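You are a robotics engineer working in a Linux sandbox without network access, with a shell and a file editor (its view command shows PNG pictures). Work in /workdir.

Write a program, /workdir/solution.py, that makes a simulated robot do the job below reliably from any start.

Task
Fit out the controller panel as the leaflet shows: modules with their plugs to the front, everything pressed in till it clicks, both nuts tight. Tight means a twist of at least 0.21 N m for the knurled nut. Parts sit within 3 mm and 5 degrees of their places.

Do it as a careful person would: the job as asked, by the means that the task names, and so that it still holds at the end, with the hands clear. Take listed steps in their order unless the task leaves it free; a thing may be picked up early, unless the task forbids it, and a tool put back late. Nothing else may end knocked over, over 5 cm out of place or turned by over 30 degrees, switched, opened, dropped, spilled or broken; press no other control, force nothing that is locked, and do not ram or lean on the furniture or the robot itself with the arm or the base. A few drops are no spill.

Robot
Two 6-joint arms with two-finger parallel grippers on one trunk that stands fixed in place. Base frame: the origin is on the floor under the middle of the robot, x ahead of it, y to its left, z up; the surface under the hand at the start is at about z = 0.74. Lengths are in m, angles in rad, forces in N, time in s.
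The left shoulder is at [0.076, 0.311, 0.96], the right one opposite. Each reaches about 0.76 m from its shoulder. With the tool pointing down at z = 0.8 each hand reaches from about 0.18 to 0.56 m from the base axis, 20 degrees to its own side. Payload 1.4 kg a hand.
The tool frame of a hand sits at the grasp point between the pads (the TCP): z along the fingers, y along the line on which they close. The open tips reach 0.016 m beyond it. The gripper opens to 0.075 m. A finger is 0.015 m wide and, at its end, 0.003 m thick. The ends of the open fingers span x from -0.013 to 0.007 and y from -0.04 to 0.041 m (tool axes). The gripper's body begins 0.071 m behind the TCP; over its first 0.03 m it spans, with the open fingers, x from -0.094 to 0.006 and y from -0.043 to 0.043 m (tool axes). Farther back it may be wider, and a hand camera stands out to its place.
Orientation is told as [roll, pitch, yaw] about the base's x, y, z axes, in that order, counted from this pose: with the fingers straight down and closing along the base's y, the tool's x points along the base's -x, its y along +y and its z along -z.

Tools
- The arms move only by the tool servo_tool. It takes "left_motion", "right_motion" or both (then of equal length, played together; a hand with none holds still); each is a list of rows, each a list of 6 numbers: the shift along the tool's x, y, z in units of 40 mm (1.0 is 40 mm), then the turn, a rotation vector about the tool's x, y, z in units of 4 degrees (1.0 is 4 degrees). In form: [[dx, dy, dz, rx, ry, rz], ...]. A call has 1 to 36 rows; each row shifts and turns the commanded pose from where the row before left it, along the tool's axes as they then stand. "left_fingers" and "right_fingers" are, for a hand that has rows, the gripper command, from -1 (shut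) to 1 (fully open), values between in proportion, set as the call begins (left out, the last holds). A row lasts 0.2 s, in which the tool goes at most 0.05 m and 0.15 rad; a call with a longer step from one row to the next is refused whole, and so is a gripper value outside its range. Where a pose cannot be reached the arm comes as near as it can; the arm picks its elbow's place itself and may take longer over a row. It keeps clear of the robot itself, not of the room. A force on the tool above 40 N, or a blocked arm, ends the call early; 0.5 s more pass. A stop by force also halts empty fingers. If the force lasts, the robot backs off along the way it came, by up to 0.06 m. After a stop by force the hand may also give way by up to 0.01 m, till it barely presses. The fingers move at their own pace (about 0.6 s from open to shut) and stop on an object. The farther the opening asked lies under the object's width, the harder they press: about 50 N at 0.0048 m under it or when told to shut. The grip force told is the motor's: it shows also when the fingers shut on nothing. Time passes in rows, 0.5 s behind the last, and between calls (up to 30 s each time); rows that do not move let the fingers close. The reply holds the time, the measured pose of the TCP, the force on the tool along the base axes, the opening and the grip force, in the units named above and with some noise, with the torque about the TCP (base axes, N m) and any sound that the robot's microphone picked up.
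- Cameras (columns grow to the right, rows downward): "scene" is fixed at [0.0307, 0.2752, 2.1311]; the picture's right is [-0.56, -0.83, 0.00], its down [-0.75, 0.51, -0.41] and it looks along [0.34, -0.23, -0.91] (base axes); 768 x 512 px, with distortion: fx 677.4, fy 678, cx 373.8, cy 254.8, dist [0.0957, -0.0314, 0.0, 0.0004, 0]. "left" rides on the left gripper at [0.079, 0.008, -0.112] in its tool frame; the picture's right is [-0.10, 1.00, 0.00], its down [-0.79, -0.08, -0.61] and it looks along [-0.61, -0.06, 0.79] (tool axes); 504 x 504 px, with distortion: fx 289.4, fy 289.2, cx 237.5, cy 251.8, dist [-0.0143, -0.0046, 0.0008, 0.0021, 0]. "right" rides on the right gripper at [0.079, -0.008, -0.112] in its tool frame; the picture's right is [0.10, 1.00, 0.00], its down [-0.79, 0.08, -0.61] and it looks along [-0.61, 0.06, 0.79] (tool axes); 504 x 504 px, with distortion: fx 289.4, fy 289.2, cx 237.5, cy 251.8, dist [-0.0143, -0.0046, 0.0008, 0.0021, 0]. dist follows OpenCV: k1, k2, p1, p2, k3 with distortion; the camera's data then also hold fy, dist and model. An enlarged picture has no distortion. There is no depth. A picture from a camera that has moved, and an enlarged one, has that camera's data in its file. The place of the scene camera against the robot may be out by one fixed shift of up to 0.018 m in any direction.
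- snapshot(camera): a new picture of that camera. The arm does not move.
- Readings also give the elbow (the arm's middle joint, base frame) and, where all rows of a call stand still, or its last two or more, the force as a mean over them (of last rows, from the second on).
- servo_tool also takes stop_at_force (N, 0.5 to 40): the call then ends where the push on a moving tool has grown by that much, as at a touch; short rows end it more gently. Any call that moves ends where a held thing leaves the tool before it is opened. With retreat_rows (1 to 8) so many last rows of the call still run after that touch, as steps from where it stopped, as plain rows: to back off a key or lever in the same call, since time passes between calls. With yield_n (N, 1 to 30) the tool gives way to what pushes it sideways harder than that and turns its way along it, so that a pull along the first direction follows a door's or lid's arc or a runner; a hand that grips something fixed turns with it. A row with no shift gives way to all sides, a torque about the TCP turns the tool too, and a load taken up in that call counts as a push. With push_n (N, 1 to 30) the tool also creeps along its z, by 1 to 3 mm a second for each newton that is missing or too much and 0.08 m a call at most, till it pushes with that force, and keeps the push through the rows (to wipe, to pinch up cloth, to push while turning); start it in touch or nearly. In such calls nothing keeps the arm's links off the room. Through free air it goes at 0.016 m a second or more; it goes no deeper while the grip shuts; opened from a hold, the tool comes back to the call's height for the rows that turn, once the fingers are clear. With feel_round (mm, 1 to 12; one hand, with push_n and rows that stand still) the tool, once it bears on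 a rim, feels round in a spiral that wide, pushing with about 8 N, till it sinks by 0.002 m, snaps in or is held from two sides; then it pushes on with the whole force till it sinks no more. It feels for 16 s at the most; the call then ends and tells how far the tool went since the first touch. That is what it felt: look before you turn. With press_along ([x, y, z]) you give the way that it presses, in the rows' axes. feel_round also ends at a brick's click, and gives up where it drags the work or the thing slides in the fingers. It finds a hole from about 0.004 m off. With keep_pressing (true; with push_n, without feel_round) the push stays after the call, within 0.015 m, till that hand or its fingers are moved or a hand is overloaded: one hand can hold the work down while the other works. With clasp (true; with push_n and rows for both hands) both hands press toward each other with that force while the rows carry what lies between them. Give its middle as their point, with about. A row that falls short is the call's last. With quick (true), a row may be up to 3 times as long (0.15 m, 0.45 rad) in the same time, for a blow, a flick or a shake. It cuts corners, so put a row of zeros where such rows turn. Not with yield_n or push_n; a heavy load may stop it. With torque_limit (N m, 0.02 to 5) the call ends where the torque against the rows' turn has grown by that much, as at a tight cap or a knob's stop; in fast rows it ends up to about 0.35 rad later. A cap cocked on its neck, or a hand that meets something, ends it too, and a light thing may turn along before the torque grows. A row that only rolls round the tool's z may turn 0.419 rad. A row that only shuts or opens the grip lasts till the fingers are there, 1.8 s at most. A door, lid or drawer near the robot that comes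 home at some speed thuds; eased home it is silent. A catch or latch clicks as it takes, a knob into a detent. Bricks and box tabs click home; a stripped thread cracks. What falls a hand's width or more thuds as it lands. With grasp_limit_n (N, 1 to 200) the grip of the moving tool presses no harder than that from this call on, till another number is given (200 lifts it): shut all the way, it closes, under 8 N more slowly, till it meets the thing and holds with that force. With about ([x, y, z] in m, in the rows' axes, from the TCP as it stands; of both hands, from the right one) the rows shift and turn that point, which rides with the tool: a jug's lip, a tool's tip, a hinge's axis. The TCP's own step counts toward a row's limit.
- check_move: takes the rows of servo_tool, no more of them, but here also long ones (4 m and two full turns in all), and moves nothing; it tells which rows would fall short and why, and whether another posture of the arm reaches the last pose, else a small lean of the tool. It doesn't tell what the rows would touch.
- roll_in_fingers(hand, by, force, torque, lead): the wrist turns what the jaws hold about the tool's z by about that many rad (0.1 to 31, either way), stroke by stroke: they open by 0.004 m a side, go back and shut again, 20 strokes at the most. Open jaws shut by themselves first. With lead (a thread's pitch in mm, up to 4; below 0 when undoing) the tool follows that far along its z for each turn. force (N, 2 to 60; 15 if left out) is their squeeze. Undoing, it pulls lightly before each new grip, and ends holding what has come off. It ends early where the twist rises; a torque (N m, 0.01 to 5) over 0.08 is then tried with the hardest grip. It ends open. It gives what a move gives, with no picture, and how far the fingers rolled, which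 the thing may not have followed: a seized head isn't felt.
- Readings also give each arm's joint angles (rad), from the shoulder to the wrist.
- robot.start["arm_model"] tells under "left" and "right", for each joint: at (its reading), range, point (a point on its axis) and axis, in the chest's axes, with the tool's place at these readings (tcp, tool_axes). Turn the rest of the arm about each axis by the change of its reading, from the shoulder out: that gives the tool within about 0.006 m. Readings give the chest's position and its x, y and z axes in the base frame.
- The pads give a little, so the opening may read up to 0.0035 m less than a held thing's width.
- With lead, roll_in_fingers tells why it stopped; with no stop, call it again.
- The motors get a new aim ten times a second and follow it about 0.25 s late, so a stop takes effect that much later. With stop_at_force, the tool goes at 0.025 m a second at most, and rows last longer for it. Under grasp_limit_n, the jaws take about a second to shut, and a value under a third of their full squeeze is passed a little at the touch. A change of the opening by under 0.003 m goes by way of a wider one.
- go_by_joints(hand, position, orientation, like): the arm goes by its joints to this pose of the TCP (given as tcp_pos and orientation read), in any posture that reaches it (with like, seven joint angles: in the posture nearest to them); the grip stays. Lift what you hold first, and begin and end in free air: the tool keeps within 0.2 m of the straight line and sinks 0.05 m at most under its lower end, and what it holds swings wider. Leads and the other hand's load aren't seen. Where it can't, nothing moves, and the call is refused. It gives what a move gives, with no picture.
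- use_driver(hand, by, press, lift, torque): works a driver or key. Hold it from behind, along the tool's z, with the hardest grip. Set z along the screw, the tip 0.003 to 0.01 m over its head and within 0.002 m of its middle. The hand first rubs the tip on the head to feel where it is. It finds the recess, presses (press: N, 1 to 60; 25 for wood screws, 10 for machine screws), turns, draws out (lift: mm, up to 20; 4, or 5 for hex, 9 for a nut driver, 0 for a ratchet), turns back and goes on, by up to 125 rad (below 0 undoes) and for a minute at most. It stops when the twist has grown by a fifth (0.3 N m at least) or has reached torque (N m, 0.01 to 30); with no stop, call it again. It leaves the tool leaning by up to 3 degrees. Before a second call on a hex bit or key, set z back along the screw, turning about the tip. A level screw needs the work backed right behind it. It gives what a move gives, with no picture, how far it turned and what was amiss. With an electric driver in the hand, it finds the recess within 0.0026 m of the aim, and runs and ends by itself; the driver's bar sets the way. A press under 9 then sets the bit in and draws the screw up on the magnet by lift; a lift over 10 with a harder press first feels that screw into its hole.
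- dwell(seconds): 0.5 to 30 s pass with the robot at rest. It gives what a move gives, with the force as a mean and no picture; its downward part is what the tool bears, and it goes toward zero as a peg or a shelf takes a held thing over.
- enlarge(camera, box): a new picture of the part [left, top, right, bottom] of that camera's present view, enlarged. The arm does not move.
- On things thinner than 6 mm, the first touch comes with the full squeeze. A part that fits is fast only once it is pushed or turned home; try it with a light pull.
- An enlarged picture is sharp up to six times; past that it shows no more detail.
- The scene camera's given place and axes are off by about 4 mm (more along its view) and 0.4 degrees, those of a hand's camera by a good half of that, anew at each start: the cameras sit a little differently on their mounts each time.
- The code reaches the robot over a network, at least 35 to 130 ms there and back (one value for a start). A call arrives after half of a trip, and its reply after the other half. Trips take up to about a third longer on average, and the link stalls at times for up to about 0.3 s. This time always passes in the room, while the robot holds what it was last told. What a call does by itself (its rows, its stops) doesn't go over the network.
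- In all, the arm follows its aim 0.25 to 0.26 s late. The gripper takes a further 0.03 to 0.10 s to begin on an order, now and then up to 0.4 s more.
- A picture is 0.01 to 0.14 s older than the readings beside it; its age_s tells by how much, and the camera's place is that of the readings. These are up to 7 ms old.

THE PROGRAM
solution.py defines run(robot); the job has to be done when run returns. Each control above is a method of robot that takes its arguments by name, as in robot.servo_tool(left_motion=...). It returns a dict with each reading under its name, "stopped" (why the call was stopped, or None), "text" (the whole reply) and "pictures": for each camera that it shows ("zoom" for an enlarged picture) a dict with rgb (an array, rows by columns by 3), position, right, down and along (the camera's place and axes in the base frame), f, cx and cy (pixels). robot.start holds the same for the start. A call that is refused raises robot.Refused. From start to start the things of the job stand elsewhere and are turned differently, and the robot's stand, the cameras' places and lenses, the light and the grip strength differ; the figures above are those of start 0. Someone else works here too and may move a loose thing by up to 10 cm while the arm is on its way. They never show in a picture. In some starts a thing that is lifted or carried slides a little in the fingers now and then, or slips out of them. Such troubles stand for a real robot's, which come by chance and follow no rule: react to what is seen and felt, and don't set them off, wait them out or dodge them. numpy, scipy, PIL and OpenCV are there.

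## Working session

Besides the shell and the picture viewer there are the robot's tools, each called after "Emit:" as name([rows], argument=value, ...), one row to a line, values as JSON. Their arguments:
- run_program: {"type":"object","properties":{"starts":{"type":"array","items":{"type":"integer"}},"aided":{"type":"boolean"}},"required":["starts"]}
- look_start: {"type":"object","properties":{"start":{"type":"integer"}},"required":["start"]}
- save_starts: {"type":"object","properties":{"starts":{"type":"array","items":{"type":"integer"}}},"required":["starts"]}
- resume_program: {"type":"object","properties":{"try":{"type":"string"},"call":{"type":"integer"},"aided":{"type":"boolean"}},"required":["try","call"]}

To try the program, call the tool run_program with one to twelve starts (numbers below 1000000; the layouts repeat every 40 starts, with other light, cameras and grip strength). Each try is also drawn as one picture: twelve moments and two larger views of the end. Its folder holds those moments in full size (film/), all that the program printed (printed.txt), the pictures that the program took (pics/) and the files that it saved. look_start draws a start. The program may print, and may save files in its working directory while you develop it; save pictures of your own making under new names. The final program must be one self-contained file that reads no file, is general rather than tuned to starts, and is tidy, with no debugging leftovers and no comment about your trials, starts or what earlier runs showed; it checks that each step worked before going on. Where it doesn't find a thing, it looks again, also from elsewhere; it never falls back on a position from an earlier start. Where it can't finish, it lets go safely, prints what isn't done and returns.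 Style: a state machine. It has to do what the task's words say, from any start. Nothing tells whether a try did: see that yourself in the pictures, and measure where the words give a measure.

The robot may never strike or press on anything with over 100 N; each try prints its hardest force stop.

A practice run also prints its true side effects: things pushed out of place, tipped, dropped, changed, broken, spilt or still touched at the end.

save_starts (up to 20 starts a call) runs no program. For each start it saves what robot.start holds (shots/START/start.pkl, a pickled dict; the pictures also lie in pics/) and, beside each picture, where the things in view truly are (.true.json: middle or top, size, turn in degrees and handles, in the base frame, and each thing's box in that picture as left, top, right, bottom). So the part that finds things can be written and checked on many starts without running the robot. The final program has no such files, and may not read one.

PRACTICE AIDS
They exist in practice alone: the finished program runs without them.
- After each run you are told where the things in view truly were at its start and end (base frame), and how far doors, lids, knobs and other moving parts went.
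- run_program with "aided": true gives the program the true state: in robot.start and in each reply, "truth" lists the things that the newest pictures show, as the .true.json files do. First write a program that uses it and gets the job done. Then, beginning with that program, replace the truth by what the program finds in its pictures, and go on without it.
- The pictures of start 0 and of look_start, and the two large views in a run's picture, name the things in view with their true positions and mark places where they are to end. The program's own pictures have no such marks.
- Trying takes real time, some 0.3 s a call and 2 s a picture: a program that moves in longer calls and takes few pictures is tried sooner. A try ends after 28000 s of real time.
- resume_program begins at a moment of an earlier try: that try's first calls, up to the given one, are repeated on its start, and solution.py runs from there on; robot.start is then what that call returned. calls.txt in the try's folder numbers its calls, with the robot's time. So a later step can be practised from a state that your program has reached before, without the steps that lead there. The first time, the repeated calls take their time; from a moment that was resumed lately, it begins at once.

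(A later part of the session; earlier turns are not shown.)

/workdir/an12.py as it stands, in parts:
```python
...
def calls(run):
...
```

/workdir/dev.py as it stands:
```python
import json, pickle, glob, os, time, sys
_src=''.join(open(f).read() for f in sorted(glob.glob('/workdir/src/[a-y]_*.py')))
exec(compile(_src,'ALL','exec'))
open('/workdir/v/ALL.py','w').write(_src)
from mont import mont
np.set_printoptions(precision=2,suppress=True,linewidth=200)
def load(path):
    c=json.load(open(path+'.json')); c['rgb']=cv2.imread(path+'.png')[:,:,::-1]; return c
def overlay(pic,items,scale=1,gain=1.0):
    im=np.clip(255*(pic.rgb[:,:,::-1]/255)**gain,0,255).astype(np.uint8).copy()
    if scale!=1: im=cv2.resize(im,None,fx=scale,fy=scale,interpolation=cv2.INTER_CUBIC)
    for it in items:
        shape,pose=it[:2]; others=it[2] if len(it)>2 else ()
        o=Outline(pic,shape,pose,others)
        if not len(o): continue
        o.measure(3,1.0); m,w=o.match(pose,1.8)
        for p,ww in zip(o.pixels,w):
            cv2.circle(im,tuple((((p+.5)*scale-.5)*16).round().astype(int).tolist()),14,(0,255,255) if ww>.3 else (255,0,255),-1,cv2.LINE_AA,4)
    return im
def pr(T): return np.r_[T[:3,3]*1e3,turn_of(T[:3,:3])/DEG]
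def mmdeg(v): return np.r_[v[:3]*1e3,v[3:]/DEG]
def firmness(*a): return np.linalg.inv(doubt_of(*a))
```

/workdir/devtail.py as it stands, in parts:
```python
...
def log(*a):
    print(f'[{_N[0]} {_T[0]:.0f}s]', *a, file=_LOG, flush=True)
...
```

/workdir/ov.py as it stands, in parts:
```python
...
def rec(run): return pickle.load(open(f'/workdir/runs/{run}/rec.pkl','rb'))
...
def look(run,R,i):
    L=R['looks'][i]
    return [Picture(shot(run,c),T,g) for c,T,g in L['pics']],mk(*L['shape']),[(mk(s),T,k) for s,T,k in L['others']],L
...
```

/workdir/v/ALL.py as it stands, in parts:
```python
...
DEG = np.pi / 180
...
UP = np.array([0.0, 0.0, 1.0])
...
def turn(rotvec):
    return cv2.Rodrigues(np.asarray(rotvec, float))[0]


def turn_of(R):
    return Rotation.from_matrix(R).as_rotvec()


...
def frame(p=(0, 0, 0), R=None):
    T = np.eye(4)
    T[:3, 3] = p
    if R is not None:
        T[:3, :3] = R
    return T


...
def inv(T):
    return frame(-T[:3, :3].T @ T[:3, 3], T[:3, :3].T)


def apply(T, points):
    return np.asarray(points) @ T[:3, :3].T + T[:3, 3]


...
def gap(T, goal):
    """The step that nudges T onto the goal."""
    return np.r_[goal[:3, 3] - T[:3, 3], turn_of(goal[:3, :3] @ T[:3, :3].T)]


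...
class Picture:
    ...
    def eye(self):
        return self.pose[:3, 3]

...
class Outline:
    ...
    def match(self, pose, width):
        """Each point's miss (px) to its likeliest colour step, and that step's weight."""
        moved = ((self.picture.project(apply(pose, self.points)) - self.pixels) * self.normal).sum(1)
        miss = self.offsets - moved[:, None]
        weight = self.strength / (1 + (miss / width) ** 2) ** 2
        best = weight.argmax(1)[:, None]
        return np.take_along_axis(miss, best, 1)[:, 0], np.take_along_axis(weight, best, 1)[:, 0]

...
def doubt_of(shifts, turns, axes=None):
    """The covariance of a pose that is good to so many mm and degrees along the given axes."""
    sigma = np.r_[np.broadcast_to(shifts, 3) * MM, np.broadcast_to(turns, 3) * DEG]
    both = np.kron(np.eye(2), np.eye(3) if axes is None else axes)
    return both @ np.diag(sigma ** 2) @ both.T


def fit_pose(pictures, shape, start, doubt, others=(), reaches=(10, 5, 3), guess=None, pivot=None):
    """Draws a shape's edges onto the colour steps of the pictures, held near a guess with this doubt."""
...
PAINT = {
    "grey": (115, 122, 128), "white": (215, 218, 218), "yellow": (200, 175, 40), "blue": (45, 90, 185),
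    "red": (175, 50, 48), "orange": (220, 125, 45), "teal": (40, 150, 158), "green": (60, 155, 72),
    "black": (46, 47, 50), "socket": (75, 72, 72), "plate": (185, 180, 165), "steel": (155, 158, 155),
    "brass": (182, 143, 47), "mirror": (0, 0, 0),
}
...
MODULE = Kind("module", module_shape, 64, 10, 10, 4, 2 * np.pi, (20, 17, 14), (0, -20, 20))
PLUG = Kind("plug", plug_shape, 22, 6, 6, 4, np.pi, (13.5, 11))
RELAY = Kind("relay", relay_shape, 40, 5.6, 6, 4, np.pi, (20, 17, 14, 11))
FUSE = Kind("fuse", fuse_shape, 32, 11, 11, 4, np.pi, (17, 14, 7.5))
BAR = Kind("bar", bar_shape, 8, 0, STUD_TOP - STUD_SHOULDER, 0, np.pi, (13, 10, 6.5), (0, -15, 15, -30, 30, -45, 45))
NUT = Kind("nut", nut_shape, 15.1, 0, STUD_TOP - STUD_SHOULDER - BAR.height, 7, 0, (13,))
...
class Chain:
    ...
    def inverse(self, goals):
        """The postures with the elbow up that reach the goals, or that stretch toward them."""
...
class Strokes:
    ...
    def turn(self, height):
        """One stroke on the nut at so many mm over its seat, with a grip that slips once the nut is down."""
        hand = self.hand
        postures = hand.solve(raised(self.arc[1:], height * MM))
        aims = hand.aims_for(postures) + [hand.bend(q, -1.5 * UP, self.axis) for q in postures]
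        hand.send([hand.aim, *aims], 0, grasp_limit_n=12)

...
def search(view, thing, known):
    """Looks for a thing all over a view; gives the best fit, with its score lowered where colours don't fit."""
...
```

```bash
cd /workdir && cat > an24.py <<'E'
import re,glob
for f in sorted(glob.glob('runs/01[0-9]_start*/log.txt')):
    L=open(f).read().split('\n'); out=[]; cur=None
    for i,l in enumerate(L):
        if '== plan steel bar' in l:
            m=re.search(r'(\w)\w+ lean (\d+) from (\S+) to \S+ tip \[\s*(\S+)\s+\S+\s+(\S+)\] skew (\d+) (\w+)',L[i+1]); cur=f'{m[1]}{m[2]}@{m[3]} a{m[4]} z{m[5]} sk{m[6]} {m[7]}' if m else 'NONE'
            if not m: out.append('NONE')
        if '== pick steel bar' in l:
            j=next((j for j in range(i+1,len(L)) if '== ' in L[j]),None)
            if j is None: continue
            nx=L[j].split('== ')[1].split()[0]; h=[x for x in L[i:j] if 'hold vs' in x]
            out.append(f"[{cur} -> {nx} {re.sub(r'  *',' ',h[0].split('plan')[1]) if h else ''}]")
        if '== fitted steel bar' in l: out.append('OK')
    if out: print(f.split('/')[1],' '.join(out)[:420])
E
python an24.py
```

```text
010_start10 NONE NONE NONE NONE NONE NONE NONE NONE
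010_start2 [r50@63 a1. z2. sk30 seat -> carry  [-1.4 -1.4 1. 0.3 1.7 1.1]] OK
010_start6 [r50@60 a1. z2. sk30 seat -> carry  [ 5.8 0.1 1.9 -0.3 -0.7 0.1]] OK
010_start7 [r55@62 a2. z1. sk30 seat -> carry  [ 1.4 0.2 6.5 1.6 0.8 -0.4]] OK
011_start1 [r45@53 a-55. z1. sk0 seat -> carry  [-4.2 0.3 1.7 -0.5 7.3 0. ]] OK
011_start10 [r55@47 a2. z1. sk45 seat -> look_around ] [r55@52 a-2. z1. sk30 seat -> recover ] [r50@43 a1. z-2. sk15 seat -> carry  [ 5.7 -0.1 -3.3 0.3 1.1 -0.9]] OK
011_start12 [r45@39 a-54. z-2. sk30 seat -> look_around ] [r45@26 a27. z1. sk15 seat -> carry  [-6.2 -0.3 0.1 -1. -4.6 -0.4]] OK
011_start17 [r50@45 a1. z2. sk30 seat -> look_around ] [r55@45 a2. z1. sk15 seat -> carry  [ 0.2 -0.2 -0.6 -0.6 0.8 0.6]] OK
011_start18 [r55@38 a2. z1. sk45 seat -> look_around ] [r55@45 a2. z1. sk30 seat -> carry  [ 5. -0.2 -2.3 -1.1 -0.2 2.2]] OK
011_start6 [r50@45 a1. z-2. sk45 seat -> carry  [ 2. 0.5 3. -0.6 -1. -0.2]] OK
011_start7 [r55@62 a2. z1. sk30 seat -> carry  [ 9.2 -0.5 2. -0.1 1.1 0.9]] OK
013_start0 [r55@62 a3. z-2. sk30 seat -> carry  [ 2.7 0.5 4.9 0.2 -1.4 -0.4]] OK
013_start11 [r55@59 a3. z-2. sk30 seat -> carry  [ 2.6 0.1 7.6 0.6 -1.2 0.1]] [r55@74 a2. z1. sk15 seat -> carry  [ 2.9 0.1 -0.2 -0.2 0.4 1.5]] OK
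013_start13 [r55@63 a3. z-2. sk30 seat -> look_around ] [r50@52 a1. z2. sk0 seat -> carry  [1.4 0. 1.7 0. 0. 0. ]] [r50@40 a1. z2. sk15 seat -> look_around ] NONE
013_start14 [r55@55 a2. z1. sk30 seat -> carry  [ 0.2 -0. 2.8 0.3 1.8 0.4]] OK
013_start2 [r55@63 a2. z1. sk30 seat -> carry  [0.5 0.1 2.4 0.5 1. 0.1]] OK
013_start3 [r45@-35 a-0. z-2. sk45 seat -> carry  [-1. -0. 6.3 -0.3 0.1 0.8]] OK
013_start5 [r50@63 a3. z-5. sk30 seat -> carry  [ 0.5 -0.1 4. -0.8 0.1 0.7]] [r55@-42 a-30. z-2. sk45 seat -> look_around ] NONE NONE NONE
013_start7 [r55@60 a-2. z1. sk30 seat -> carry  [-1.5 0.3 6.7 1.9 -1.8 -0.2]] OK
013_start8 [r55@53 a-2. z1. sk30 seat -> carry  [ 0.9 0.4 2.5 -0.5 -2.2 1.4]] OK
013_start9 [r55@56 a3. z-2. sk30 seat -> look_around ] [r55@49 a29. z1. sk0 seat -> carry  [ 2.8 -0.3 10.4 -2.6 0.2 -0.5]] [r50@39 a1. z2. sk15 seat -> carry  [2.6 0. 5.4 0. 0. 0. ]] OK
014_start10 [r55@48 a2. z1. sk45 seat -> look_around ] [r55@49 a2. z1. sk45 seat -> plan ] [r50@-39 a-1. z2. sk45 seat -> plan ] [r50@-40 a-1. z2. sk45 seat -> plan ] [r55@50 a2. z1. sk45 seat -> look_around ] [r50@34 a1. z2. sk45 seat -> look_around ] [r55@42 a-2. z1. sk30 seat -> look_around ] [r45@34 a-27. z1. sk30 seat -> recover ] [r55@27 a2. z1. sk15 seat -> carry  [ 3.7 0.1 0.6 -0. 0.6 1. ]] OK
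014_start12 [r50@54 a1. z2. sk15 seat -> carry  [1.7 0. 3.7 0. 0. 0. ]] OK
014_start5 [r55@63 a4. z-5. sk30 seat -> carry  [-0.6 0.1 4.6 -0.3 -0.3 -0.1]] OK
014_start7 [r50@47 a3. z-5. sk45 seat -> carry  [-2. 0. 0. 0. 0. 0.]] OK
```

```bash
cd /workdir && cp -r src src_014 && cat > at1.py <<'E'
from ov import *
import re
KINDS={k.name:k for k in (MODULE,PLUG,RELAY,FUSE,BAR,NUT)}
def lookalikes(kind):
    body=kind.make(PAINT['grey']).solids[0][2]; size=np.ptp(body,axis=0); out=[]
    for R in Rotation.create_group('O').as_matrix().round():
        if np.abs(np.log(np.abs(R)@size/size)).max()<0.43 and not any(np.allclose(R@turn(UP*kind.period),T[:3,:3],atol=.01) for T in out):
            out.append(frame(body.mean(0)-R@body.mean(0),R))
    return out
res=[]
for run in sys.argv[1:]:
    R=rec(run); st=None
    for l in open(f'runs/{run}/log.txt'):
        m=re.search(r'== (\w+)',l)
        if m: st=m[1]; first=True
        m=re.search(r'fit#(\d+) (\w+) (\w+) ',l)
        if m and st=='pick' and first and m[3] in('module','plug','relay','fuse'):
            first=False; i=int(m[1]); pics,S,O,L=look(run,R,i); kind=KINDS[m[3]]
            if L['score']<.4: continue
            S=kind.make(PAINT[m[2]]); t=time.process_time()
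            fits=[fit_pose(pics,S,L['pose']@T,doubt_of(6,3),O,(14,8,4,3),pivot=apply(L['pose'],S.solids[0][2].mean(0))) for T in lookalikes(kind)]
            res.append((run,i,m[2],m[3],L['score'],[(f.score,f.count,turn_of((inv(L['pose'])@f.pose)[:3,:3])/DEG,mmdeg(gap(L['pose']@T,f.pose))) for f,T in zip(fits,lookalikes(kind))],[np.allclose(T,np.eye(4)) for T in lookalikes(kind)],time.process_time()-t))
pickle.dump(res,open('v/at.pkl','wb'))
E
time python at1.py 014_start0 014_start2 014_start3 014_start13 014_start8 014_start9 014_start11 014_start14 014_start5 014_start7 014_start10 014_start12 013_start13 013_start0
cat > at2.py <<'E'
import pickle,numpy as np
np.set_printoptions(precision=0,suppress=True,linewidth=200)
res=pickle.load(open('v/at.pkl','rb')); print(len(res),np.mean([r[-1] for r in res]))
for run,i,c,k,s0,F,same,t in res:
    own=F[same.index(True)]; alt=max((f for f,s in zip(F,same) if not s),key=lambda f:f[0])
    if alt[0]>own[0]-.07: print(run[:3],run[9:],i,c,k,f'{s0:.2f} own {own[0]:.2f}/{own[1]} alt {alt[0]:.2f}/{alt[1]}',alt[2],alt[3])
for k in('module','plug','relay','fuse'): print(k,np.percentile([r[4]*100 for r in res if r[3]==k],[0,5,25,50,75]))
E
python at2.py
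```

```text
185 0.39377543778918894
014 0 9 grey module 0.99 own 0.99/175 alt 0.93/171 [   1.   -0. -180.] [ 1.  0. -0.  0. -1.  0.]
014 0 24 white module 0.44 own 0.82/42 alt 0.82/42 [  -2.   -2. -179.] [ 1. -4.  3. -0.  2.  1.]
014 0 48 white module 0.48 own 0.48/168 alt 0.51/146 [ 0. 91.  0.] [ 0. -0.  2. -0. -1. -0.]
014 0 51 white module 0.57 own 0.57/176 alt 0.64/155 [ -1. -92.   0.] [-1.  1.  0.  1.  2.  1.]
014 0 55 white module 0.79 own 0.80/180 alt 0.97/179 [-126.   -0.  128.] [-0. -1. -1.  1. -0. -0.]
014 0 84 white module 0.75 own 0.87/152 alt 0.87/152 [ -1.  -2. 179.] [-1.  2. -0.  1. -0. -1.]
014 0 92 white module 0.86 own 0.86/271 alt 0.81/275 [  0.  -0. 179.] [-0. -0.  0.  1. -0. -0.]
014 0 100 white module 0.85 own 0.84/258 alt 0.81/257 [   0.    0. -179.] [-0. -0. -0. -1.  0.  0.]
014 0 110 yellow module 0.92 own 0.92/177 alt 0.86/175 [   0.   -0. -180.] [ 0. -0. -0. -0. -0.  0.]
014 0 131 blue module 0.81 own 0.84/171 alt 0.88/136 [  1.  -0. 180.] [-1. -0.  0. -0.  1. -0.]
real	1m20.224s
user	1m15.711s
sys	0m0.296s
Traceback (most recent call last):
  File "/workdir/at2.py", line 5, in <module>
    own=F[same.index(True)]; alt=max((f for f,s in zip(F,same) if not s),key=lambda f:f[0])
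          ~~~~~~~~~~^^^^^^
ValueError: True is not in list
```

```bash
cd /workdir && cat > at2.py <<'E'
import pickle,numpy as np
np.set_printoptions(precision=0,suppress=True,linewidth=200)
res=pickle.load(open('v/at.pkl','rb')); print(len(res),np.mean([r[-1] for r in res]))
me=lambda f:f[1]*(f[0]-.55)
for run,i,c,k,s0,F,same,t in res:
    per=np.pi*2 if k=='module' else np.pi
    same=[np.linalg.norm(f[2])<30 or k!='module' and abs(abs(f[2][2])-180)<20 for f in F]
    own=F[same.index(True)]; alt=max((f for f,s in zip(F,same) if not s),key=me)
    if me(alt)>me(own)-5: print(run[:3],run[9:],i,c,k,f'{s0:.2f} own {own[0]:.2f}/{own[1]} {me(own):.0f} alt {alt[0]:.2f}/{alt[1]} {me(alt):.0f}',alt[2],alt[3])
for k in('module','plug','relay','fuse'): print(k,np.percentile([r[4]*100 for r in res if r[3]==k],[0,5,25,50,75]))
E
python at2.py
```

```text
185 0.39377543778918894
014 0 24 white module 0.44 own 0.82/42 11 alt 0.81/44 12 [  0. -88.   2.] [ 2. -2.  1. -0.  2.  1.]
014 0 48 white module 0.48 own 0.48/168 -12 alt 0.51/146 -5 [ 0. 91.  0.] [ 0. -0.  2. -0. -1. -0.]
014 0 51 white module 0.57 own 0.57/176 4 alt 0.64/155 14 [ -1. -92.   0.] [-1.  1.  0.  1.  2.  1.]
014 0 55 white module 0.79 own 0.80/180 45 alt 0.97/179 76 [-126.   -0.  128.] [-0. -1. -1.  1. -0. -0.]
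014 0 84 white module 0.75 own 0.87/152 49 alt 0.86/261 81 [ 127.    0. -127.] [-1.  0.  1. -0.  0.  0.]
014 0 131 blue module 0.81 own 0.84/171 49 alt 0.88/136 44 [  1.  -0. 180.] [-1. -0.  0. -0.  1. -0.]
014 2 22 white module 0.97 own 0.98/87 37 alt 0.98/87 37 [   1.    0. -180.] [ 1.  1. -0.  1. -1.  0.]
014 2 75 blue module 0.73 own 0.77/78 17 alt 0.81/59 15 [  1. -91.   0.] [-0.  1.  0.  0. -1.  0.]
014 2 100 red module 0.89 own 0.99/148 66 alt 0.99/148 66 [   1.   -0. -180.] [ 0.  0.  0. -0. -0.  0.]
014 2 121 grey plug 0.68 own 0.68/138 18 alt 1.00/90 40 [-98.  -0.   0.] [ 0. -2.  0. -8. -0.  0.]
014 2 126 grey plug 0.74 own 0.77/114 25 alt 0.96/141 57 [-90.   0.  -0.] [-10.  -0.   4.  -0.  -0.  -0.]
014 2 152 white plug 0.64 own 0.71/112 18 alt 0.89/179 61 [ 2. 94. -2.] [-4.  0.  2. -0.  4. -3.]
014 2 161 yellow plug 0.82 own 0.72/112 20 alt 0.92/176 65 [ 5. 90. -6.] [-4.  1.  2. -0. -0. -7.]
014 3 67 blue module 0.66 own 0.79/183 45 alt 0.79/177 43 [  2.   0. 170.] [  0.  -5.  -1.  -0.   1. -10.]
014 3 299 red module 1.00 own 1.00/130 58 alt 1.00/130 58 [ -0.   0. 180.] [ 0. -0.  0. -0. -0. -0.]
014 13 98 blue module 0.99 own 0.99/98 44 alt 0.94/133 52 [125.  -9. 123.] [ 2. -1. -1.  1.  1. -7.]
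014 13 106 blue module 0.75 own 0.80/213 53 alt 0.80/213 53 [  1.  -0. 179.] [ 0.  0.  1. -1.  0. -0.]
014 13 122 blue module 0.89 own 0.90/237 83 alt 0.90/237 83 [  1.   0. 180.] [ 0.  0. -0. -0.  0.  0.]
014 13 127 blue module 1.00 own 1.00/132 59 alt 1.00/132 59 [   1.    0. -179.] [-0.  0. -0.  0.  1. -0.]
014 13 161 red module 0.83 own 0.83/178 50 alt 0.85/174 51 [  0.  -0. 180.] [ 0. -0. -0.  0.  0. -0.]
014 13 262 red plug 0.82 own 0.81/79 21 alt 0.76/79 16 [ -0. -95.  -1.] [-4. -0. -2.  0. -5. -1.]
014 8 88 red module 0.87 own 0.86/177 54 alt 0.84/173 51 [   1.   -0. -180.] [ 0. -0.  0. -0. -0.  0.]
014 8 152 blue plug 0.77 own 0.75/73 15 alt 0.69/126 17 [-180.   -0.   -2.] [ 0. -0.  0.  0. -1.  0.]
014 8 165 red plug 0.85 own 0.86/80 24 alt 0.79/82 20 [ -0. -93.  -0.] [-4. -0. -2. -0. -3. -0.]
014 9 22 white module 0.93 own 0.93/212 81 alt 0.93/212 81 [ -0.  -0. 180.] [ 0.  0.  0.  0. -0. -0.]
014 9 86 red module 0.85 own 0.84/181 52 alt 0.82/177 48 [   1.   -0. -180.] [ 0.  0.  0. -0. -0.  0.]
014 11 85 red module 0.84 own 0.84/177 52 alt 0.84/173 50 [   1.   -0. -180.] [ 0. -0.  0. -0. -0.  0.]
014 11 163 red plug 0.78 own 0.80/67 17 alt 0.82/65 18 [  1. -89.   0.] [-0. -0. -3.  0.  1.  1.]
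014 14 22 white module 0.86 own 0.86/204 63 alt 0.86/204 63 [  -1.    0. -180.] [ 0. -0. -0.  0.  1.  0.]
014 14 73 blue module 0.62 own 0.74/71 13 alt 0.79/55 13 [  1. -85.  -1.] [-3.  0. -6.  0.  5. -0.]
014 14 93 red module 0.80 own 0.79/178 43 alt 0.81/175 45 [  1.  -0. 180.] [-0. -0. -0. -0.  1. -0.]
014 14 154 blue plug 0.78 own 0.74/69 13 alt 0.72/80 14 [ -0. -94.  -0.] [-4.  0. -1.  0. -4. -0.]
014 14 169 red plug 0.77 own 0.76/81 17 alt 0.72/81 14 [  0. -93.   0.] [-4.  0. -2. -0. -3.  0.]
014 5 61 yellow fuse 1.00 own 1.00/83 37 alt 1.00/77 35 [180.  -0.   2.] [-0.  0. -1. -0. -1. -0.]
014 5 74 green fuse 1.00 own 1.00/81 36 alt 1.00/79 36 [180.   0.  -0.] [ 0.  0. -0. -0.  0.  0.]
014 5 87 red fuse 1.00 own 1.00/81 36 alt 1.00/81 36 [180.  -0.   2.] [-0.  0. -1. -0. -1. -0.]
014 7 61 yellow fuse 0.99 own 0.99/83 37 alt 0.99/81 36 [180.  -0.   1.] [ 0.  0. -0. -0. -1. -0.]
014 7 89 red fuse 1.00 own 1.00/74 33 alt 1.00/72 32 [180.  -0.   1.] [ 1.  0. -1. -0. -1. -0.]
014 10 93 yellow fuse 1.00 own 1.00/83 37 alt 1.00/74 33 [-180.   -0.   -1.] [-1. -0.  1.  0. -1.  0.]
014 10 108 green fuse 1.00 own 1.00/73 33 alt 1.00/72 32 [-180.   -0.    0.] [ 0.  0. -0.  0.  0.  0.]
014 10 121 red fuse 1.00 own 1.00/73 33 alt 1.00/72 32 [-180.   -0.    0.] [-0. -0.  0.  0.  0.  0.]
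014 12 63 yellow fuse 1.00 own 1.00/73 33 alt 1.00/71 32 [180.   0.   0.] [-1. -0.  0. -0. -0.  0.]
014 12 76 green fuse 1.00 own 1.00/73 33 alt 1.00/71 32 [180.   0.  -0.] [-0.  0.  0. -0.  0.  0.]
014 12 91 red fuse 1.00 own 1.00/81 36 alt 1.00/79 36 [180.   0.   1.] [ 0.  0. -0. -0. -0.  0.]
013 13 79 blue module 0.86 own 0.86/200 63 alt 0.86/200 63 [ -0.   1. 180.] [ 0. -0. -0. -0.  0. -0.]
013 13 104 red module 0.79 own 0.78/177 41 alt 0.96/183 75 [-128.   -0.  126.] [-1.  0.  1.  0.  1. -0.]
013 13 109 red module 0.70 own 0.70/176 27 alt 0.97/175 73 [-129.   -1.  125.] [ 1.  1. -0.  1. -1.  0.]
013 13 280 red plug 0.82 own 0.82/78 21 alt 0.76/82 17 [ -0. -93.  -0.] [-4. -0. -2. -0. -3. -0.]
013 13 548 yellow fuse 1.00 own 1.00/80 36 alt 1.00/78 35 [180.  -0.   1.] [ 0.  0. -0. -0. -1. -0.]
013 13 559 green fuse 1.00 own 1.00/53 24 alt 0.96/62 25 [ 2. 90.  2.] [ 2.  1. -3.  3. -0. -0.]
013 13 572 red fuse 0.99 own 0.99/73 32 alt 0.99/71 31 [180.   0.   0.] [-0.  0. -0. -0. -0.  0.]
013 0 20 white module 0.80 own 0.85/23 7 alt 0.87/23 7 [129.  -0. 125.] [-0. -2. -0.  0.  2. -0.]
013 0 39 white module 0.89 own 0.88/82 27 alt 0.81/107 27 [ 126.   -6. -124.] [-1.  0.  0. -5. -1. -1.]
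013 0 146 blue module 0.83 own 0.72/174 29 alt 0.83/174 48 [  2.  -0. 180.] [-1. -0. -1. -0.  1. -0.]
013 0 204 red module 0.91 own 0.90/149 53 alt 0.90/149 53 [ -0.   0. 180.] [ 0. -0.  0. -0. -0. -0.]
013 0 302 blue plug 0.82 own 0.81/60 15 alt 0.85/62 18 [  1. -90.   1.] [-2.  0. -3.  0.  0.  1.]
013 0 425 red plug 0.83 own 0.83/106 29 alt 0.94/90 35 [  1. -94.  -0.] [ 1.  0.  1.  1. -4. -0.]
013 0 472 teal relay 0.84 own 0.95/80 32 alt 0.77/123 28 [89. -3. -1.] [-2. -3.  1.  1.  2. -3.]
013 0 520 teal relay 0.57 own 0.64/87 8 alt 0.88/85 28 [-91.  -0.   2.] [ 11.   1. -10.  -1.  -1.   1.]
013 0 555 yellow fuse 0.99 own 0.99/81 36 alt 0.99/81 36 [180.  -0.   2.] [ 0.  0. -1. -0. -1. -0.]
013 0 566 green fuse 1.00 own 1.00/55 25 alt 1.00/53 24 [-180.   -0.   -0.] [-0.  0. -0.  0. -0.  0.]
013 0 579 red fuse 0.97 own 0.96/74 30 alt 0.96/72 29 [180.  -0.   2.] [-0.  0. -0. -0. -1. -0.]
module [44. 66. 84. 92. 98.]
plug [64. 74. 81. 89. 96.]
relay [57. 76. 84. 91. 97.]
fuse [ 97.  99. 100. 100. 100.]
```

```bash
cd /workdir && cat > an25.py <<'E'
from an12 import *
import re
np.set_printoptions(precision=0,suppress=True,linewidth=220)
allr=[]
for run in sorted(glob.glob('runs/014_*')):
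    run=os.path.basename(run); R=pickle.load(open(f'runs/{run}/rec.pkl','rb'))['rec']
    st={}; 
    for l in open(f'runs/{run}/log.txt'):
        m=re.match(r'\[(\d+) \d+s\] == (\w+) ?(.*)',l)
        if m: st[int(m[1])]=(m[2],m[3])
    for c in calls(run):
        s=st[max(k for k in st if k<c['i'])]
        if s[0] in('land','push','press','screw','tighten','regrip','recover') or c['stop']: continue
        g=gap(c['after'],c['seq'][-1]); dq=c['ch'].inverse(c['seq'][-1])-c['ch'].inverse(c['after'])
        allr.append((np.linalg.norm(g[:3])*1e3,np.abs(dq).max()*1e3,run[9:],c['i'],s,len(c['seq'])-1,g[:3]*1e3,dq*1e3))
print(len(allr),np.percentile([a[0] for a in allr],[50,90,97,99]))
for a in sorted(allr,key=lambda a:-a[0])[:46]:
    if a[2] not in('10',): print(f'{a[0]:.0f} {a[1]:.0f}',*a[2:])
E
python an25.py
```

```text
1696 [ 7. 18. 28. 48.]
99 228 2 456 ('pick', 'yellow plug') 13 [-53.  -4. -83.] [  0.  91.   8. 228.  81. -28.]
88 213 2 342 ('pick', 'white plug') 12 [-48.   3. -73.] [  1.  75.   5. 213.   9.  -7.]
82 115 2 352 ('pick', 'white plug') 10 [-50.  10. -64.] [-12. 115.  39.  66.  19. -14.]
80 167 2 454 ('pick', 'yellow plug') 10 [-45.  -2. -67.] [ -3.  79.  13. 167.  76. -15.]
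75 165 2 340 ('pick', 'white plug') 9 [-43.   3. -61.] [  2.  69.  12. 165.  11.  -5.]
71 85 2 349 ('pick', 'white plug') 8 [-46.   9. -53.] [-11.  85.  39.  76.  18.  -7.]
68 141 2 451 ('pick', 'yellow plug') 8 [-42.  -0. -53.] [-11.  51.  26. 141.  56. -11.]
62 72 2 347 ('pick', 'white plug') 5 [-41.   6. -47.] [-6. 72. 40. 59. 11. -2.]
62 126 3 135 ('hover', 'blue module') 8 [ -6. -45. -42.] [  29.   67.   23. -120. -126.   72.]
60 108 2 448 ('pick', 'yellow plug') 5 [-37.  -0. -48.] [-12.  53.  26. 108.  41. -17.]
57 251 13 132 ('hover', 'blue module') 9 [ 38.  -7. -43.] [ -32.   96.   30. -251.  -25.   15.]
51 118 2 337 ('pick', 'white plug') 8 [-27.   2. -43.] [  2.  59.  -5. 118.   9.  -5.]
48 110 2 334 ('pick', 'white plug') 4 [-26.   1. -41.] [  3.  54.  -3. 110.   5. -10.]
48 235 13 129 ('hover', 'blue module') 14 [ 41. -22.   8.] [ -11.   20.    9. -235.   -7.   15.]
46 94 2 358 ('approach', 'white plug') 9 [-29.   2. -35.] [-0. 33. 21. 94.  3. -9.]
41 41 3 283 ('hover', 'blue module') 4 [-14.  -6. -38.] [ -0.  41.  29.  12. -12.  11.]
40 129 3 132 ('hover', 'blue module') 19 [  1. -39.  -7.] [  26.   -4.   53. -129.  -91.   50.]
40 33 3 358 ('hover', 'blue module') 4 [-14. -11. -36.] [-3. 33. 32. 24.  5. -3.]
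35 32 3 279 ('back_off', 'blue module') 2 [-14.  -6. -31.] [ 1. 32. 24. 24. -9. -6.]
34 73 2 345 ('approach', 'white plug') 14 [-26.   1. -22.] [-2. 21. 17. 73. -6.  1.]
33 52 9 193 ('let_go', 'red module') 5 [ 6. -4. 33.] [  5. -52.  20. -47.  22.  -5.]
33 149 11 129 ('hover', 'blue module') 17 [ 23. -22.  -9.] [  -4.   44.  -13. -149.  -47.   21.]
33 52 0 339 ('pick', 'white module') 5 [ -2.   5. -33.] [-10.  48.  28. -52. -14.   8.]
32 50 2 446 ('approach', 'yellow plug') 19 [-19.  -5. -25.] [ 1. 26. 20. 50.  9. -9.]
32 31 9 58 ('pick', 'white module') 5 [ 7.  1. 31.] [  0. -31. -19.  -3.   2.  -3.]
31 41 13 453 ('set_down', 'blue plug') 11 [ -1.  13. -28.] [ -7.  41.   5.  14.  14. -11.]
31 59 13 163 ('let_go', 'blue module') 5 [ 6. -2. 30.] [ -0. -59.  31. -39.  11.  -0.]
31 35 3 257 ('hover', 'blue module') 4 [-13.  -8. -26.] [ -1.  17.  35.  20.  -1. -15.]
30 28 8 298 ('set_down', 'red plug') 11 [ -2.  15. -26.] [-5. 28. 24.  4.  7. -5.]
30 33 12 180 ('pick', 'steel bar') 4 [-15.  -4. -25.] [-2. 21. 33. 10.  8.  2.]
```

```bash
cd /workdir; ls; wc -l src/*; cat src/d_arm.py
```

```text
an10.py
an11.py
an12.py
an13.py
an14.py
an15.py
an16.py
an17.py
an18.py
an19.py
an2.py
an20.py
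an21.py
an22.py
an23.py
an24.py
an25.py
an3.py
an4.py
an5.py
an6.py
an7.py
an8.py
an9.py
ana1.py
at1.py
at2.py
ba0.py
ba1.py
ba2.py
ba3.py
bal.py
build.py
dev.py
devtail.py
e1.py
e2.py
e3.py
e4.py
ed.py
fake.py
feas.py
fing0.py
fing1.py
kin.py
lg.sh
lib0.py
lib1.py
mont.py
ov.py
pics
plan.py
plan_f.py
plan_keep.py
plot.py
pm0.py
pm1.py
pm2.py
pm3.py
pw.py
raw.py
runs
sd0.py
sd1.py
sd2.py
seq.py
shots
show.sh
sid.py
sid2.py
solution.py
src
src_011
src_013
src_014
start0
starts.py
sv.py
sv2.py
t1.py
t10.py
t11.py
t2.py
t3.py
t4.py
t5.py
t6.py
t7.py
t8.py
t9.py
tb.py
v
x1.py
x2.py
x3.py
xcommon.py
   125 src/a_geo.py
   365 src/b_vis.py
   220 src/c_parts.py
   254 src/d_arm.py
   294 src/e_hand.py
   181 src/f_find.py
   255 src/g_plan.py
   564 src/h_job.py
  2258 total


# ---------------------------------------------------------------- the arms

JOINTS = [0, 1, 3, 4, 5, 6]
STIFFNESS = np.array([80.0, 80.0, 80.0, 10.0, 10.0, 10.0])
FULL_OPENING = 75.0


class Chain:
    """The kinematics of one arm, for one posture or for many at a time."""

    def __init__(self, model, chest):
        self.zero = np.array(model["at"])[JOINTS]
        self.low, self.high = np.array(model["range"])[JOINTS].T
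        self.points = apply(chest, np.array(model["point"])[JOINTS])
        self.axes = unit(np.array(model["axis"])[JOINTS] @ chest[:3, :3].T)
        self.tool = chest @ frame(model["tcp"], Rotation.from_matrix(np.transpose(model["tool_axes"])).as_matrix())
        self.centre = self.points[5] + self.axes[5] * ((self.points[4] - self.points[5]) @ self.axes[5])
        self.straight = self.zero[2] - angle_about(self.axes[1], *np.diff(self.points[1:4], axis=0))
        self.twists = np.zeros((6, 4, 4))
        self.twists[:, :3, :3] = np.cross(np.eye(3), self.axes[:, None, :])
        self.twists[:, :3, 3] = np.cross(self.points, self.axes)

    def forward(self, q):
        """The tool's pose, a point on each joint's axis, and these axes."""
        angles = (q - self.zero)[..., None, None]
        steps = np.eye(4) + np.sin(angles) * self.twists + (1 - np.cos(angles)) * (self.twists @ self.twists)
        T = np.broadcast_to(np.eye(4), steps.shape[:-3] + (4, 4))
        points, axes = [], []
        for i in range(6):
            points.append(T[..., :3, :3] @ self.points[i] + T[..., :3, 3])
            axes.append(T[..., :3, :3] @ self.axes[i])
            T = T @ steps[..., i, :, :]
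        return T @ self.tool, np.stack(points, -2), np.stack(axes, -2)

    def pose(self, q):
        return self.forward(q)[0]

    def jacobian(self, q, point):
        _, points, axes = self.forward(q)
        return np.c_[np.cross(axes, point - points), axes].T

    def inverse(self, goals):
        """The postures with the elbow up that reach the goals, or that stretch toward them."""
        base, shoulder, elbow, wrist = self.points[:4]
        upright, across, _, _, hinge, spindle = self.axes
        moved = goals @ inv(self.tool)
        R = moved[..., :3, :3]
        centre = R @ self.centre + moved[..., :3, 3] - base
        swing = angle_about(upright, self.centre - base, centre)
        pointing = turned_about(upright, -swing, R @ spindle)
        side = np.sign(np.cross(hinge, spindle) @ across)
        nod = side * (np.arcsin(np.clip(pointing @ across, -1, 1)) - np.arcsin(spindle @ across))
        pitch = angle_about(across, turned_about(hinge, nod, spindle), pointing)
        level = (turned_about(upright, swing, across)[..., None, :] @ R)[..., 0, :]
        roll = angle_about(spindle, level, turned_about(hinge, -nod, across))
        reach = (turned_about(upright, -swing, centre) + base - shoulder
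                 - turned_about(across, pitch, self.centre - wrist))
        upper, lower = elbow - shoulder, wrist - elbow
        cosine = (((reach * reach).sum(-1) - upper @ upper - lower @ lower)
                  / (2 * np.linalg.norm(upper) * np.linalg.norm(lower)))
        fold = np.arccos(np.clip(cosine, -1, 1)) - angle_about(across, upper, lower)
        lift = angle_about(across, upper + turned_about(across, fold, lower), reach)
        middle = (self.low + self.high) / 2
        return middle + wrapped(self.zero + np.stack([swing, lift, fold, pitch - lift - fold, nod, roll], -1) - middle)

    def slack(self, q):
        """How far (rad) a posture is from the joints' ends and from a straight elbow."""
        return np.minimum(np.minimum(q - self.low, self.high - q).min(-1), (q[..., 2] - self.straight - 0.2) / 2)

    def levers(self, q):
        """How hard the arm's weight bears on each joint, in rough measure."""
        _, points, axes = self.forward(q)
        masses = np.stack([points[..., 2, :], points[..., 3, :], self.pose(q)[..., :3, 3]], -2)
        weights = np.array([[0, 0, 0], [1, 1.6, 0.5], [0, 1.6, 0.5], [0, 0, 2], [0, 0, 2], [0, 0, 2]])
        arms = masses[..., None, :, :] - points[..., :, None, :]
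        return (np.cross(axes[..., :, None, :], arms)[..., 2] * weights).sum(-1)


class Arm:
    """Drives one arm through its soft, sticky joints and tracks how far it truly lies from its readings."""

    def __init__(self, robot, side):
        self.robot, self.side = robot, side
        start = robot.start
        self.chain = Chain(start["arm_model"][side], frame(start["chest position"]))
        self.q = self.chain.zero
        self.sense = np.zeros(6)
        self.sounds = []
        self.take(start)
        self.aim = self.q.copy()
        self.adrift = False
        # For each joint: how far it rests from its aim, and how far it trails that aim when it moves.
        self.lag = np.c_[np.zeros(6), [5, 14, 10, 9, 7, 6]] * 1e-3
        self.lag_doubt = np.array([np.diag([8e-3, 0.4 * width]) ** 2 for width in self.lag[:, 1]])
        # The errors of the readings: each joint's offset, play and sag, then a shift of the whole arm.
        self.errors = np.zeros(21)
        self.doubt = np.diag(np.r_[[20, 25, 25, 50, 50, 50], [4, 1.5, 1.5, 2, 3, 3], [0, 15, 15, 30, 20, 0],
                                   [12, 12, 4]] * 1e-3) ** 2

    def take(self, reply):
        """Notes the readings of a reply."""
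        self.reply = reply
        self.stop = reply.get("stopped") or ("out of reach" if "out of reach" in reply.get("text", "") else "")
        self.sounds.append(str(reply.get("heard")))
        turned = Rotation.from_euler("xyz", self.reading("orientation")).as_matrix()
        q = self.chain.inverse(frame(self.reading("tcp_pos"), turned @ TOOL_DOWN))
        self.sense = np.clip(self.sense + (q - self.q) / 2.5e-3, -1, 1)
        self.q = q

    def reading(self, name):
        return np.array(self.reply[f"{self.side}_{name}"], float)

    def heard(self, sound):
        return any(sound in sounds for sounds in self.sounds)

    @property
    def opening(self):
        return float(self.reading("opening")) / MM

    def offsets(self, q, sense):
        offset, play, sag = self.errors[:18].reshape(3, 6)
        return offset + play * sense + sag * self.chain.levers(q)

    def pose_at(self, q, sense):
        return frame(self.errors[18:]) @ self.chain.pose(q + self.offsets(q, sense))

    @property
    def pose(self):
        """Where the tool truly is."""
        return self.pose_at(self.q, self.sense)

    def solve(self, goals, sense=0.0):
        """The readings at which the tool would truly be at the goals, or as near as the joints allow."""
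        true = self.chain.inverse(frame(-self.errors[18:]) @ goals)
        true[..., 2] = np.maximum(true[..., 2], self.chain.straight + 0.15)
        q = true - self.offsets(true - self.offsets(true, sense), sense)
        return np.clip(q, self.chain.low + 0.02, self.chain.high - 0.02)

    def slack(self, goals):
        """How easily the tool gets to the goals; below 0 where it doesn't."""
        return self.chain.slack(self.chain.inverse(frame(-self.errors[18:]) @ goals))

    def sensitivity(self, point):
        """How the errors move what the hand carries at this point."""
        jacobian = self.chain.jacobian(self.q + self.offsets(self.q, self.sense), point - self.errors[18:])
        return np.hstack([jacobian, jacobian * self.sense, jacobian * self.chain.levers(self.q), np.eye(6, 3)])

    def doubt_at(self, point):
        slopes = self.sensitivity(point)
        return slopes @ self.doubt @ slopes.T

    def correct(self, thing, fit, point):
        """Shares the gap between where a thing was expected and where it was seen between arm and thing."""
        seen = inv(self.pose) @ fit.pose
        own = apply(inv(thing.pose), point)
        slopes = self.sensitivity(point)
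        before = slopes @ self.doubt @ slopes.T + thing.doubt
        gain = self.doubt @ slopes.T @ np.linalg.inv(before)
        left = thing.doubt @ np.linalg.inv(before)
        miss = gap_at(thing.pose, fit.pose, point)
        thing.pose = nudged(thing.pose, left @ miss, point) if thing.loose else thing.pose
        for _ in range(3):
            now = self.pose @ seen
            self.errors -= gain @ np.r_[apply(now, own) - apply(thing.pose, own), gap(thing.pose, now)[3:]]
        self.doubt = self.doubt - gain @ (before - fit.doubt) @ gain.T
        if thing.loose:
            thing.pose = self.pose @ seen
            thing.doubt = thing.doubt - left @ (before - fit.doubt) @ left.T

    def bend(self, q, force, point, torque=(0, 0, 0)):
        """How far the aim must lie beyond a posture for the tool to push with this force at a point."""
        return self.chain.jacobian(q, point).T @ np.r_[force, torque] / STIFFNESS

    def aims_for(self, postures):
        """Aims that lead the joints through the postures, each ahead by its joint's friction."""
        rest, width = self.lag.T
        lead = np.clip((self.aim - self.q - rest) / width, -1, 1)
        aims, last = [], self.q
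        for q in postures:
            lead = np.clip(lead + (q - last) / 3e-3, -1, 1)
            aims.append(q + rest + width * lead)
            last = q
        return np.array(aims)

    def send(self, aims, opening=None, still=0, **options):
        """Plays the aims, one a row, in as few calls as may be."""
        rows, at = [], self.chain.pose(self.aim)
        for goal in self.chain.pose(np.reshape(aims, (-1, 6))):
            step = gap(at, goal)
            pieces = 1 + int(max(np.linalg.norm(step[:3]) / 0.048, np.linalg.norm(step[3:]) / 0.145))
            for piece in [between(at, goal, (i + 1) / pieces) for i in range(pieces)]:
                local = inv(at) @ piece
                rows.append(np.r_[local[:3, 3] / 0.04, turn_of(local[:3, :3]) / (4 * DEG)].tolist())
                at = piece
        rows += [[0.0] * 6] * still
        if opening is not None:
            options[f"{self.side}_fingers"] = float(np.clip(2 * opening / FULL_OPENING - 1, -1, 1))
        before = self.q
        for first in range(0, len(rows), 36):
            self.take(self.robot.servo_tool(**{f"{self.side}_motion": rows[first:first + 36]}, **options))
            if self.stop:
                break
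        self.aim = self.q.copy() if self.stop else np.reshape(aims, (-1, 6))[-1]
        self.adrift |= bool(self.stop)
        travel = np.abs(self.q - before).sum()
        self.doubt[:6, :6] += np.diag([1, 1, 1, 2, 2, 2]) ** 2 * (0.6e-3 ** 2 + 2e-3 ** 2 * travel)
        self.doubt[18:, 18:] += np.eye(3) * (0.1e-3 ** 2 + 0.6e-3 ** 2 * travel)
        self.lag_doubt[:, 0, 0] += 0.5e-3 ** 2 + 4e-3 ** 2 * travel

    def glide(self, poses, speed=1.0, opening=None, still=0):
        """Moves through free air along the poses, easing in and out, and learns how the joints trail."""
        poses = [self.pose] + list(poses)
        fine = [self.pose]
        for a, b in zip(poses, poses[1:]):
            step = gap(a, b)
            pieces = 1 + int(max(np.linalg.norm(step[:3]) / 0.02, np.linalg.norm(step[3:]) / 0.1))
            fine += [between(a, b, (i + 1) / pieces) for i in range(pieces)]
        path = self.solve(np.array(fine), self.sense)
        heading = np.clip(self.sense + (path[-1] - path[max(-3, -len(path))]) / 2.5e-3, -1, 1)
        path += np.linspace(0, self.offsets(self.q, self.sense) - self.offsets(self.q, heading), len(path))
        steps = np.array([gap(a, b) for a, b in zip(fine, fine[1:])])
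        effort = np.maximum(np.linalg.norm(steps[:, :3], axis=1) / 0.04, np.linalg.norm(steps[:, 3:], axis=1) / 0.12)
        marks = np.r_[0, np.cumsum(effort + 1e-9)]
        count = int(np.ceil(marks[-1] / speed + 2 * min(1.0, 4 * marks[-1]) + 0.5))
        pace = np.minimum(np.minimum(np.arange(count) + 0.7, count - 0.6 - np.arange(count)), 2.0)
        at = np.cumsum(pace) / pace.sum() * marks[-1]
        postures = np.transpose([np.interp(at, marks, joint) for joint in path.T])
        tail = postures[-1] - np.vstack([self.q, postures])[max(-4, -count - 1)]
        self.send(self.aims_for(postures), opening, still)
        if self.adrift or np.abs(self.aim - self.q - self.lag[:, 0]).max() > 0.07:
            self.anchor()
        else:
            self.learn_lag(tail)

    def anchor(self):
        """A stop leaves the robot's aim a little off the readings: sets it to a known one again."""
        pose = self.chain.pose(self.aim)
        orientation = Rotation.from_matrix(pose[:3, :3] @ TOOL_DOWN).as_euler("xyz")
        with contextlib.suppress(self.robot.Refused):
            self.take(self.robot.go_by_joints(hand=self.side, position=pose[:3, 3].tolist(),
                                              orientation=orientation.tolist(),
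                                              like=np.insert(self.aim, 2, 0).tolist()))
            self.adrift = bool(self.stop)

    def learn_lag(self, tail):
        for joint in np.flatnonzero(np.abs(tail) > 6e-3):
            row = np.array([1.0, np.sign(tail[joint])])
            doubt = self.lag_doubt[joint]
            gain = doubt @ row / (row @ doubt @ row + 2.5e-3 ** 2)
            self.lag[joint] += gain * np.clip(self.aim[joint] - self.q[joint] - row @ self.lag[joint], -0.02, 0.02)
            self.lag[joint, 1] = max(self.lag[joint, 1], 2e-3)
            self.lag_doubt[joint] = doubt - np.outer(gain, row @ doubt)
```

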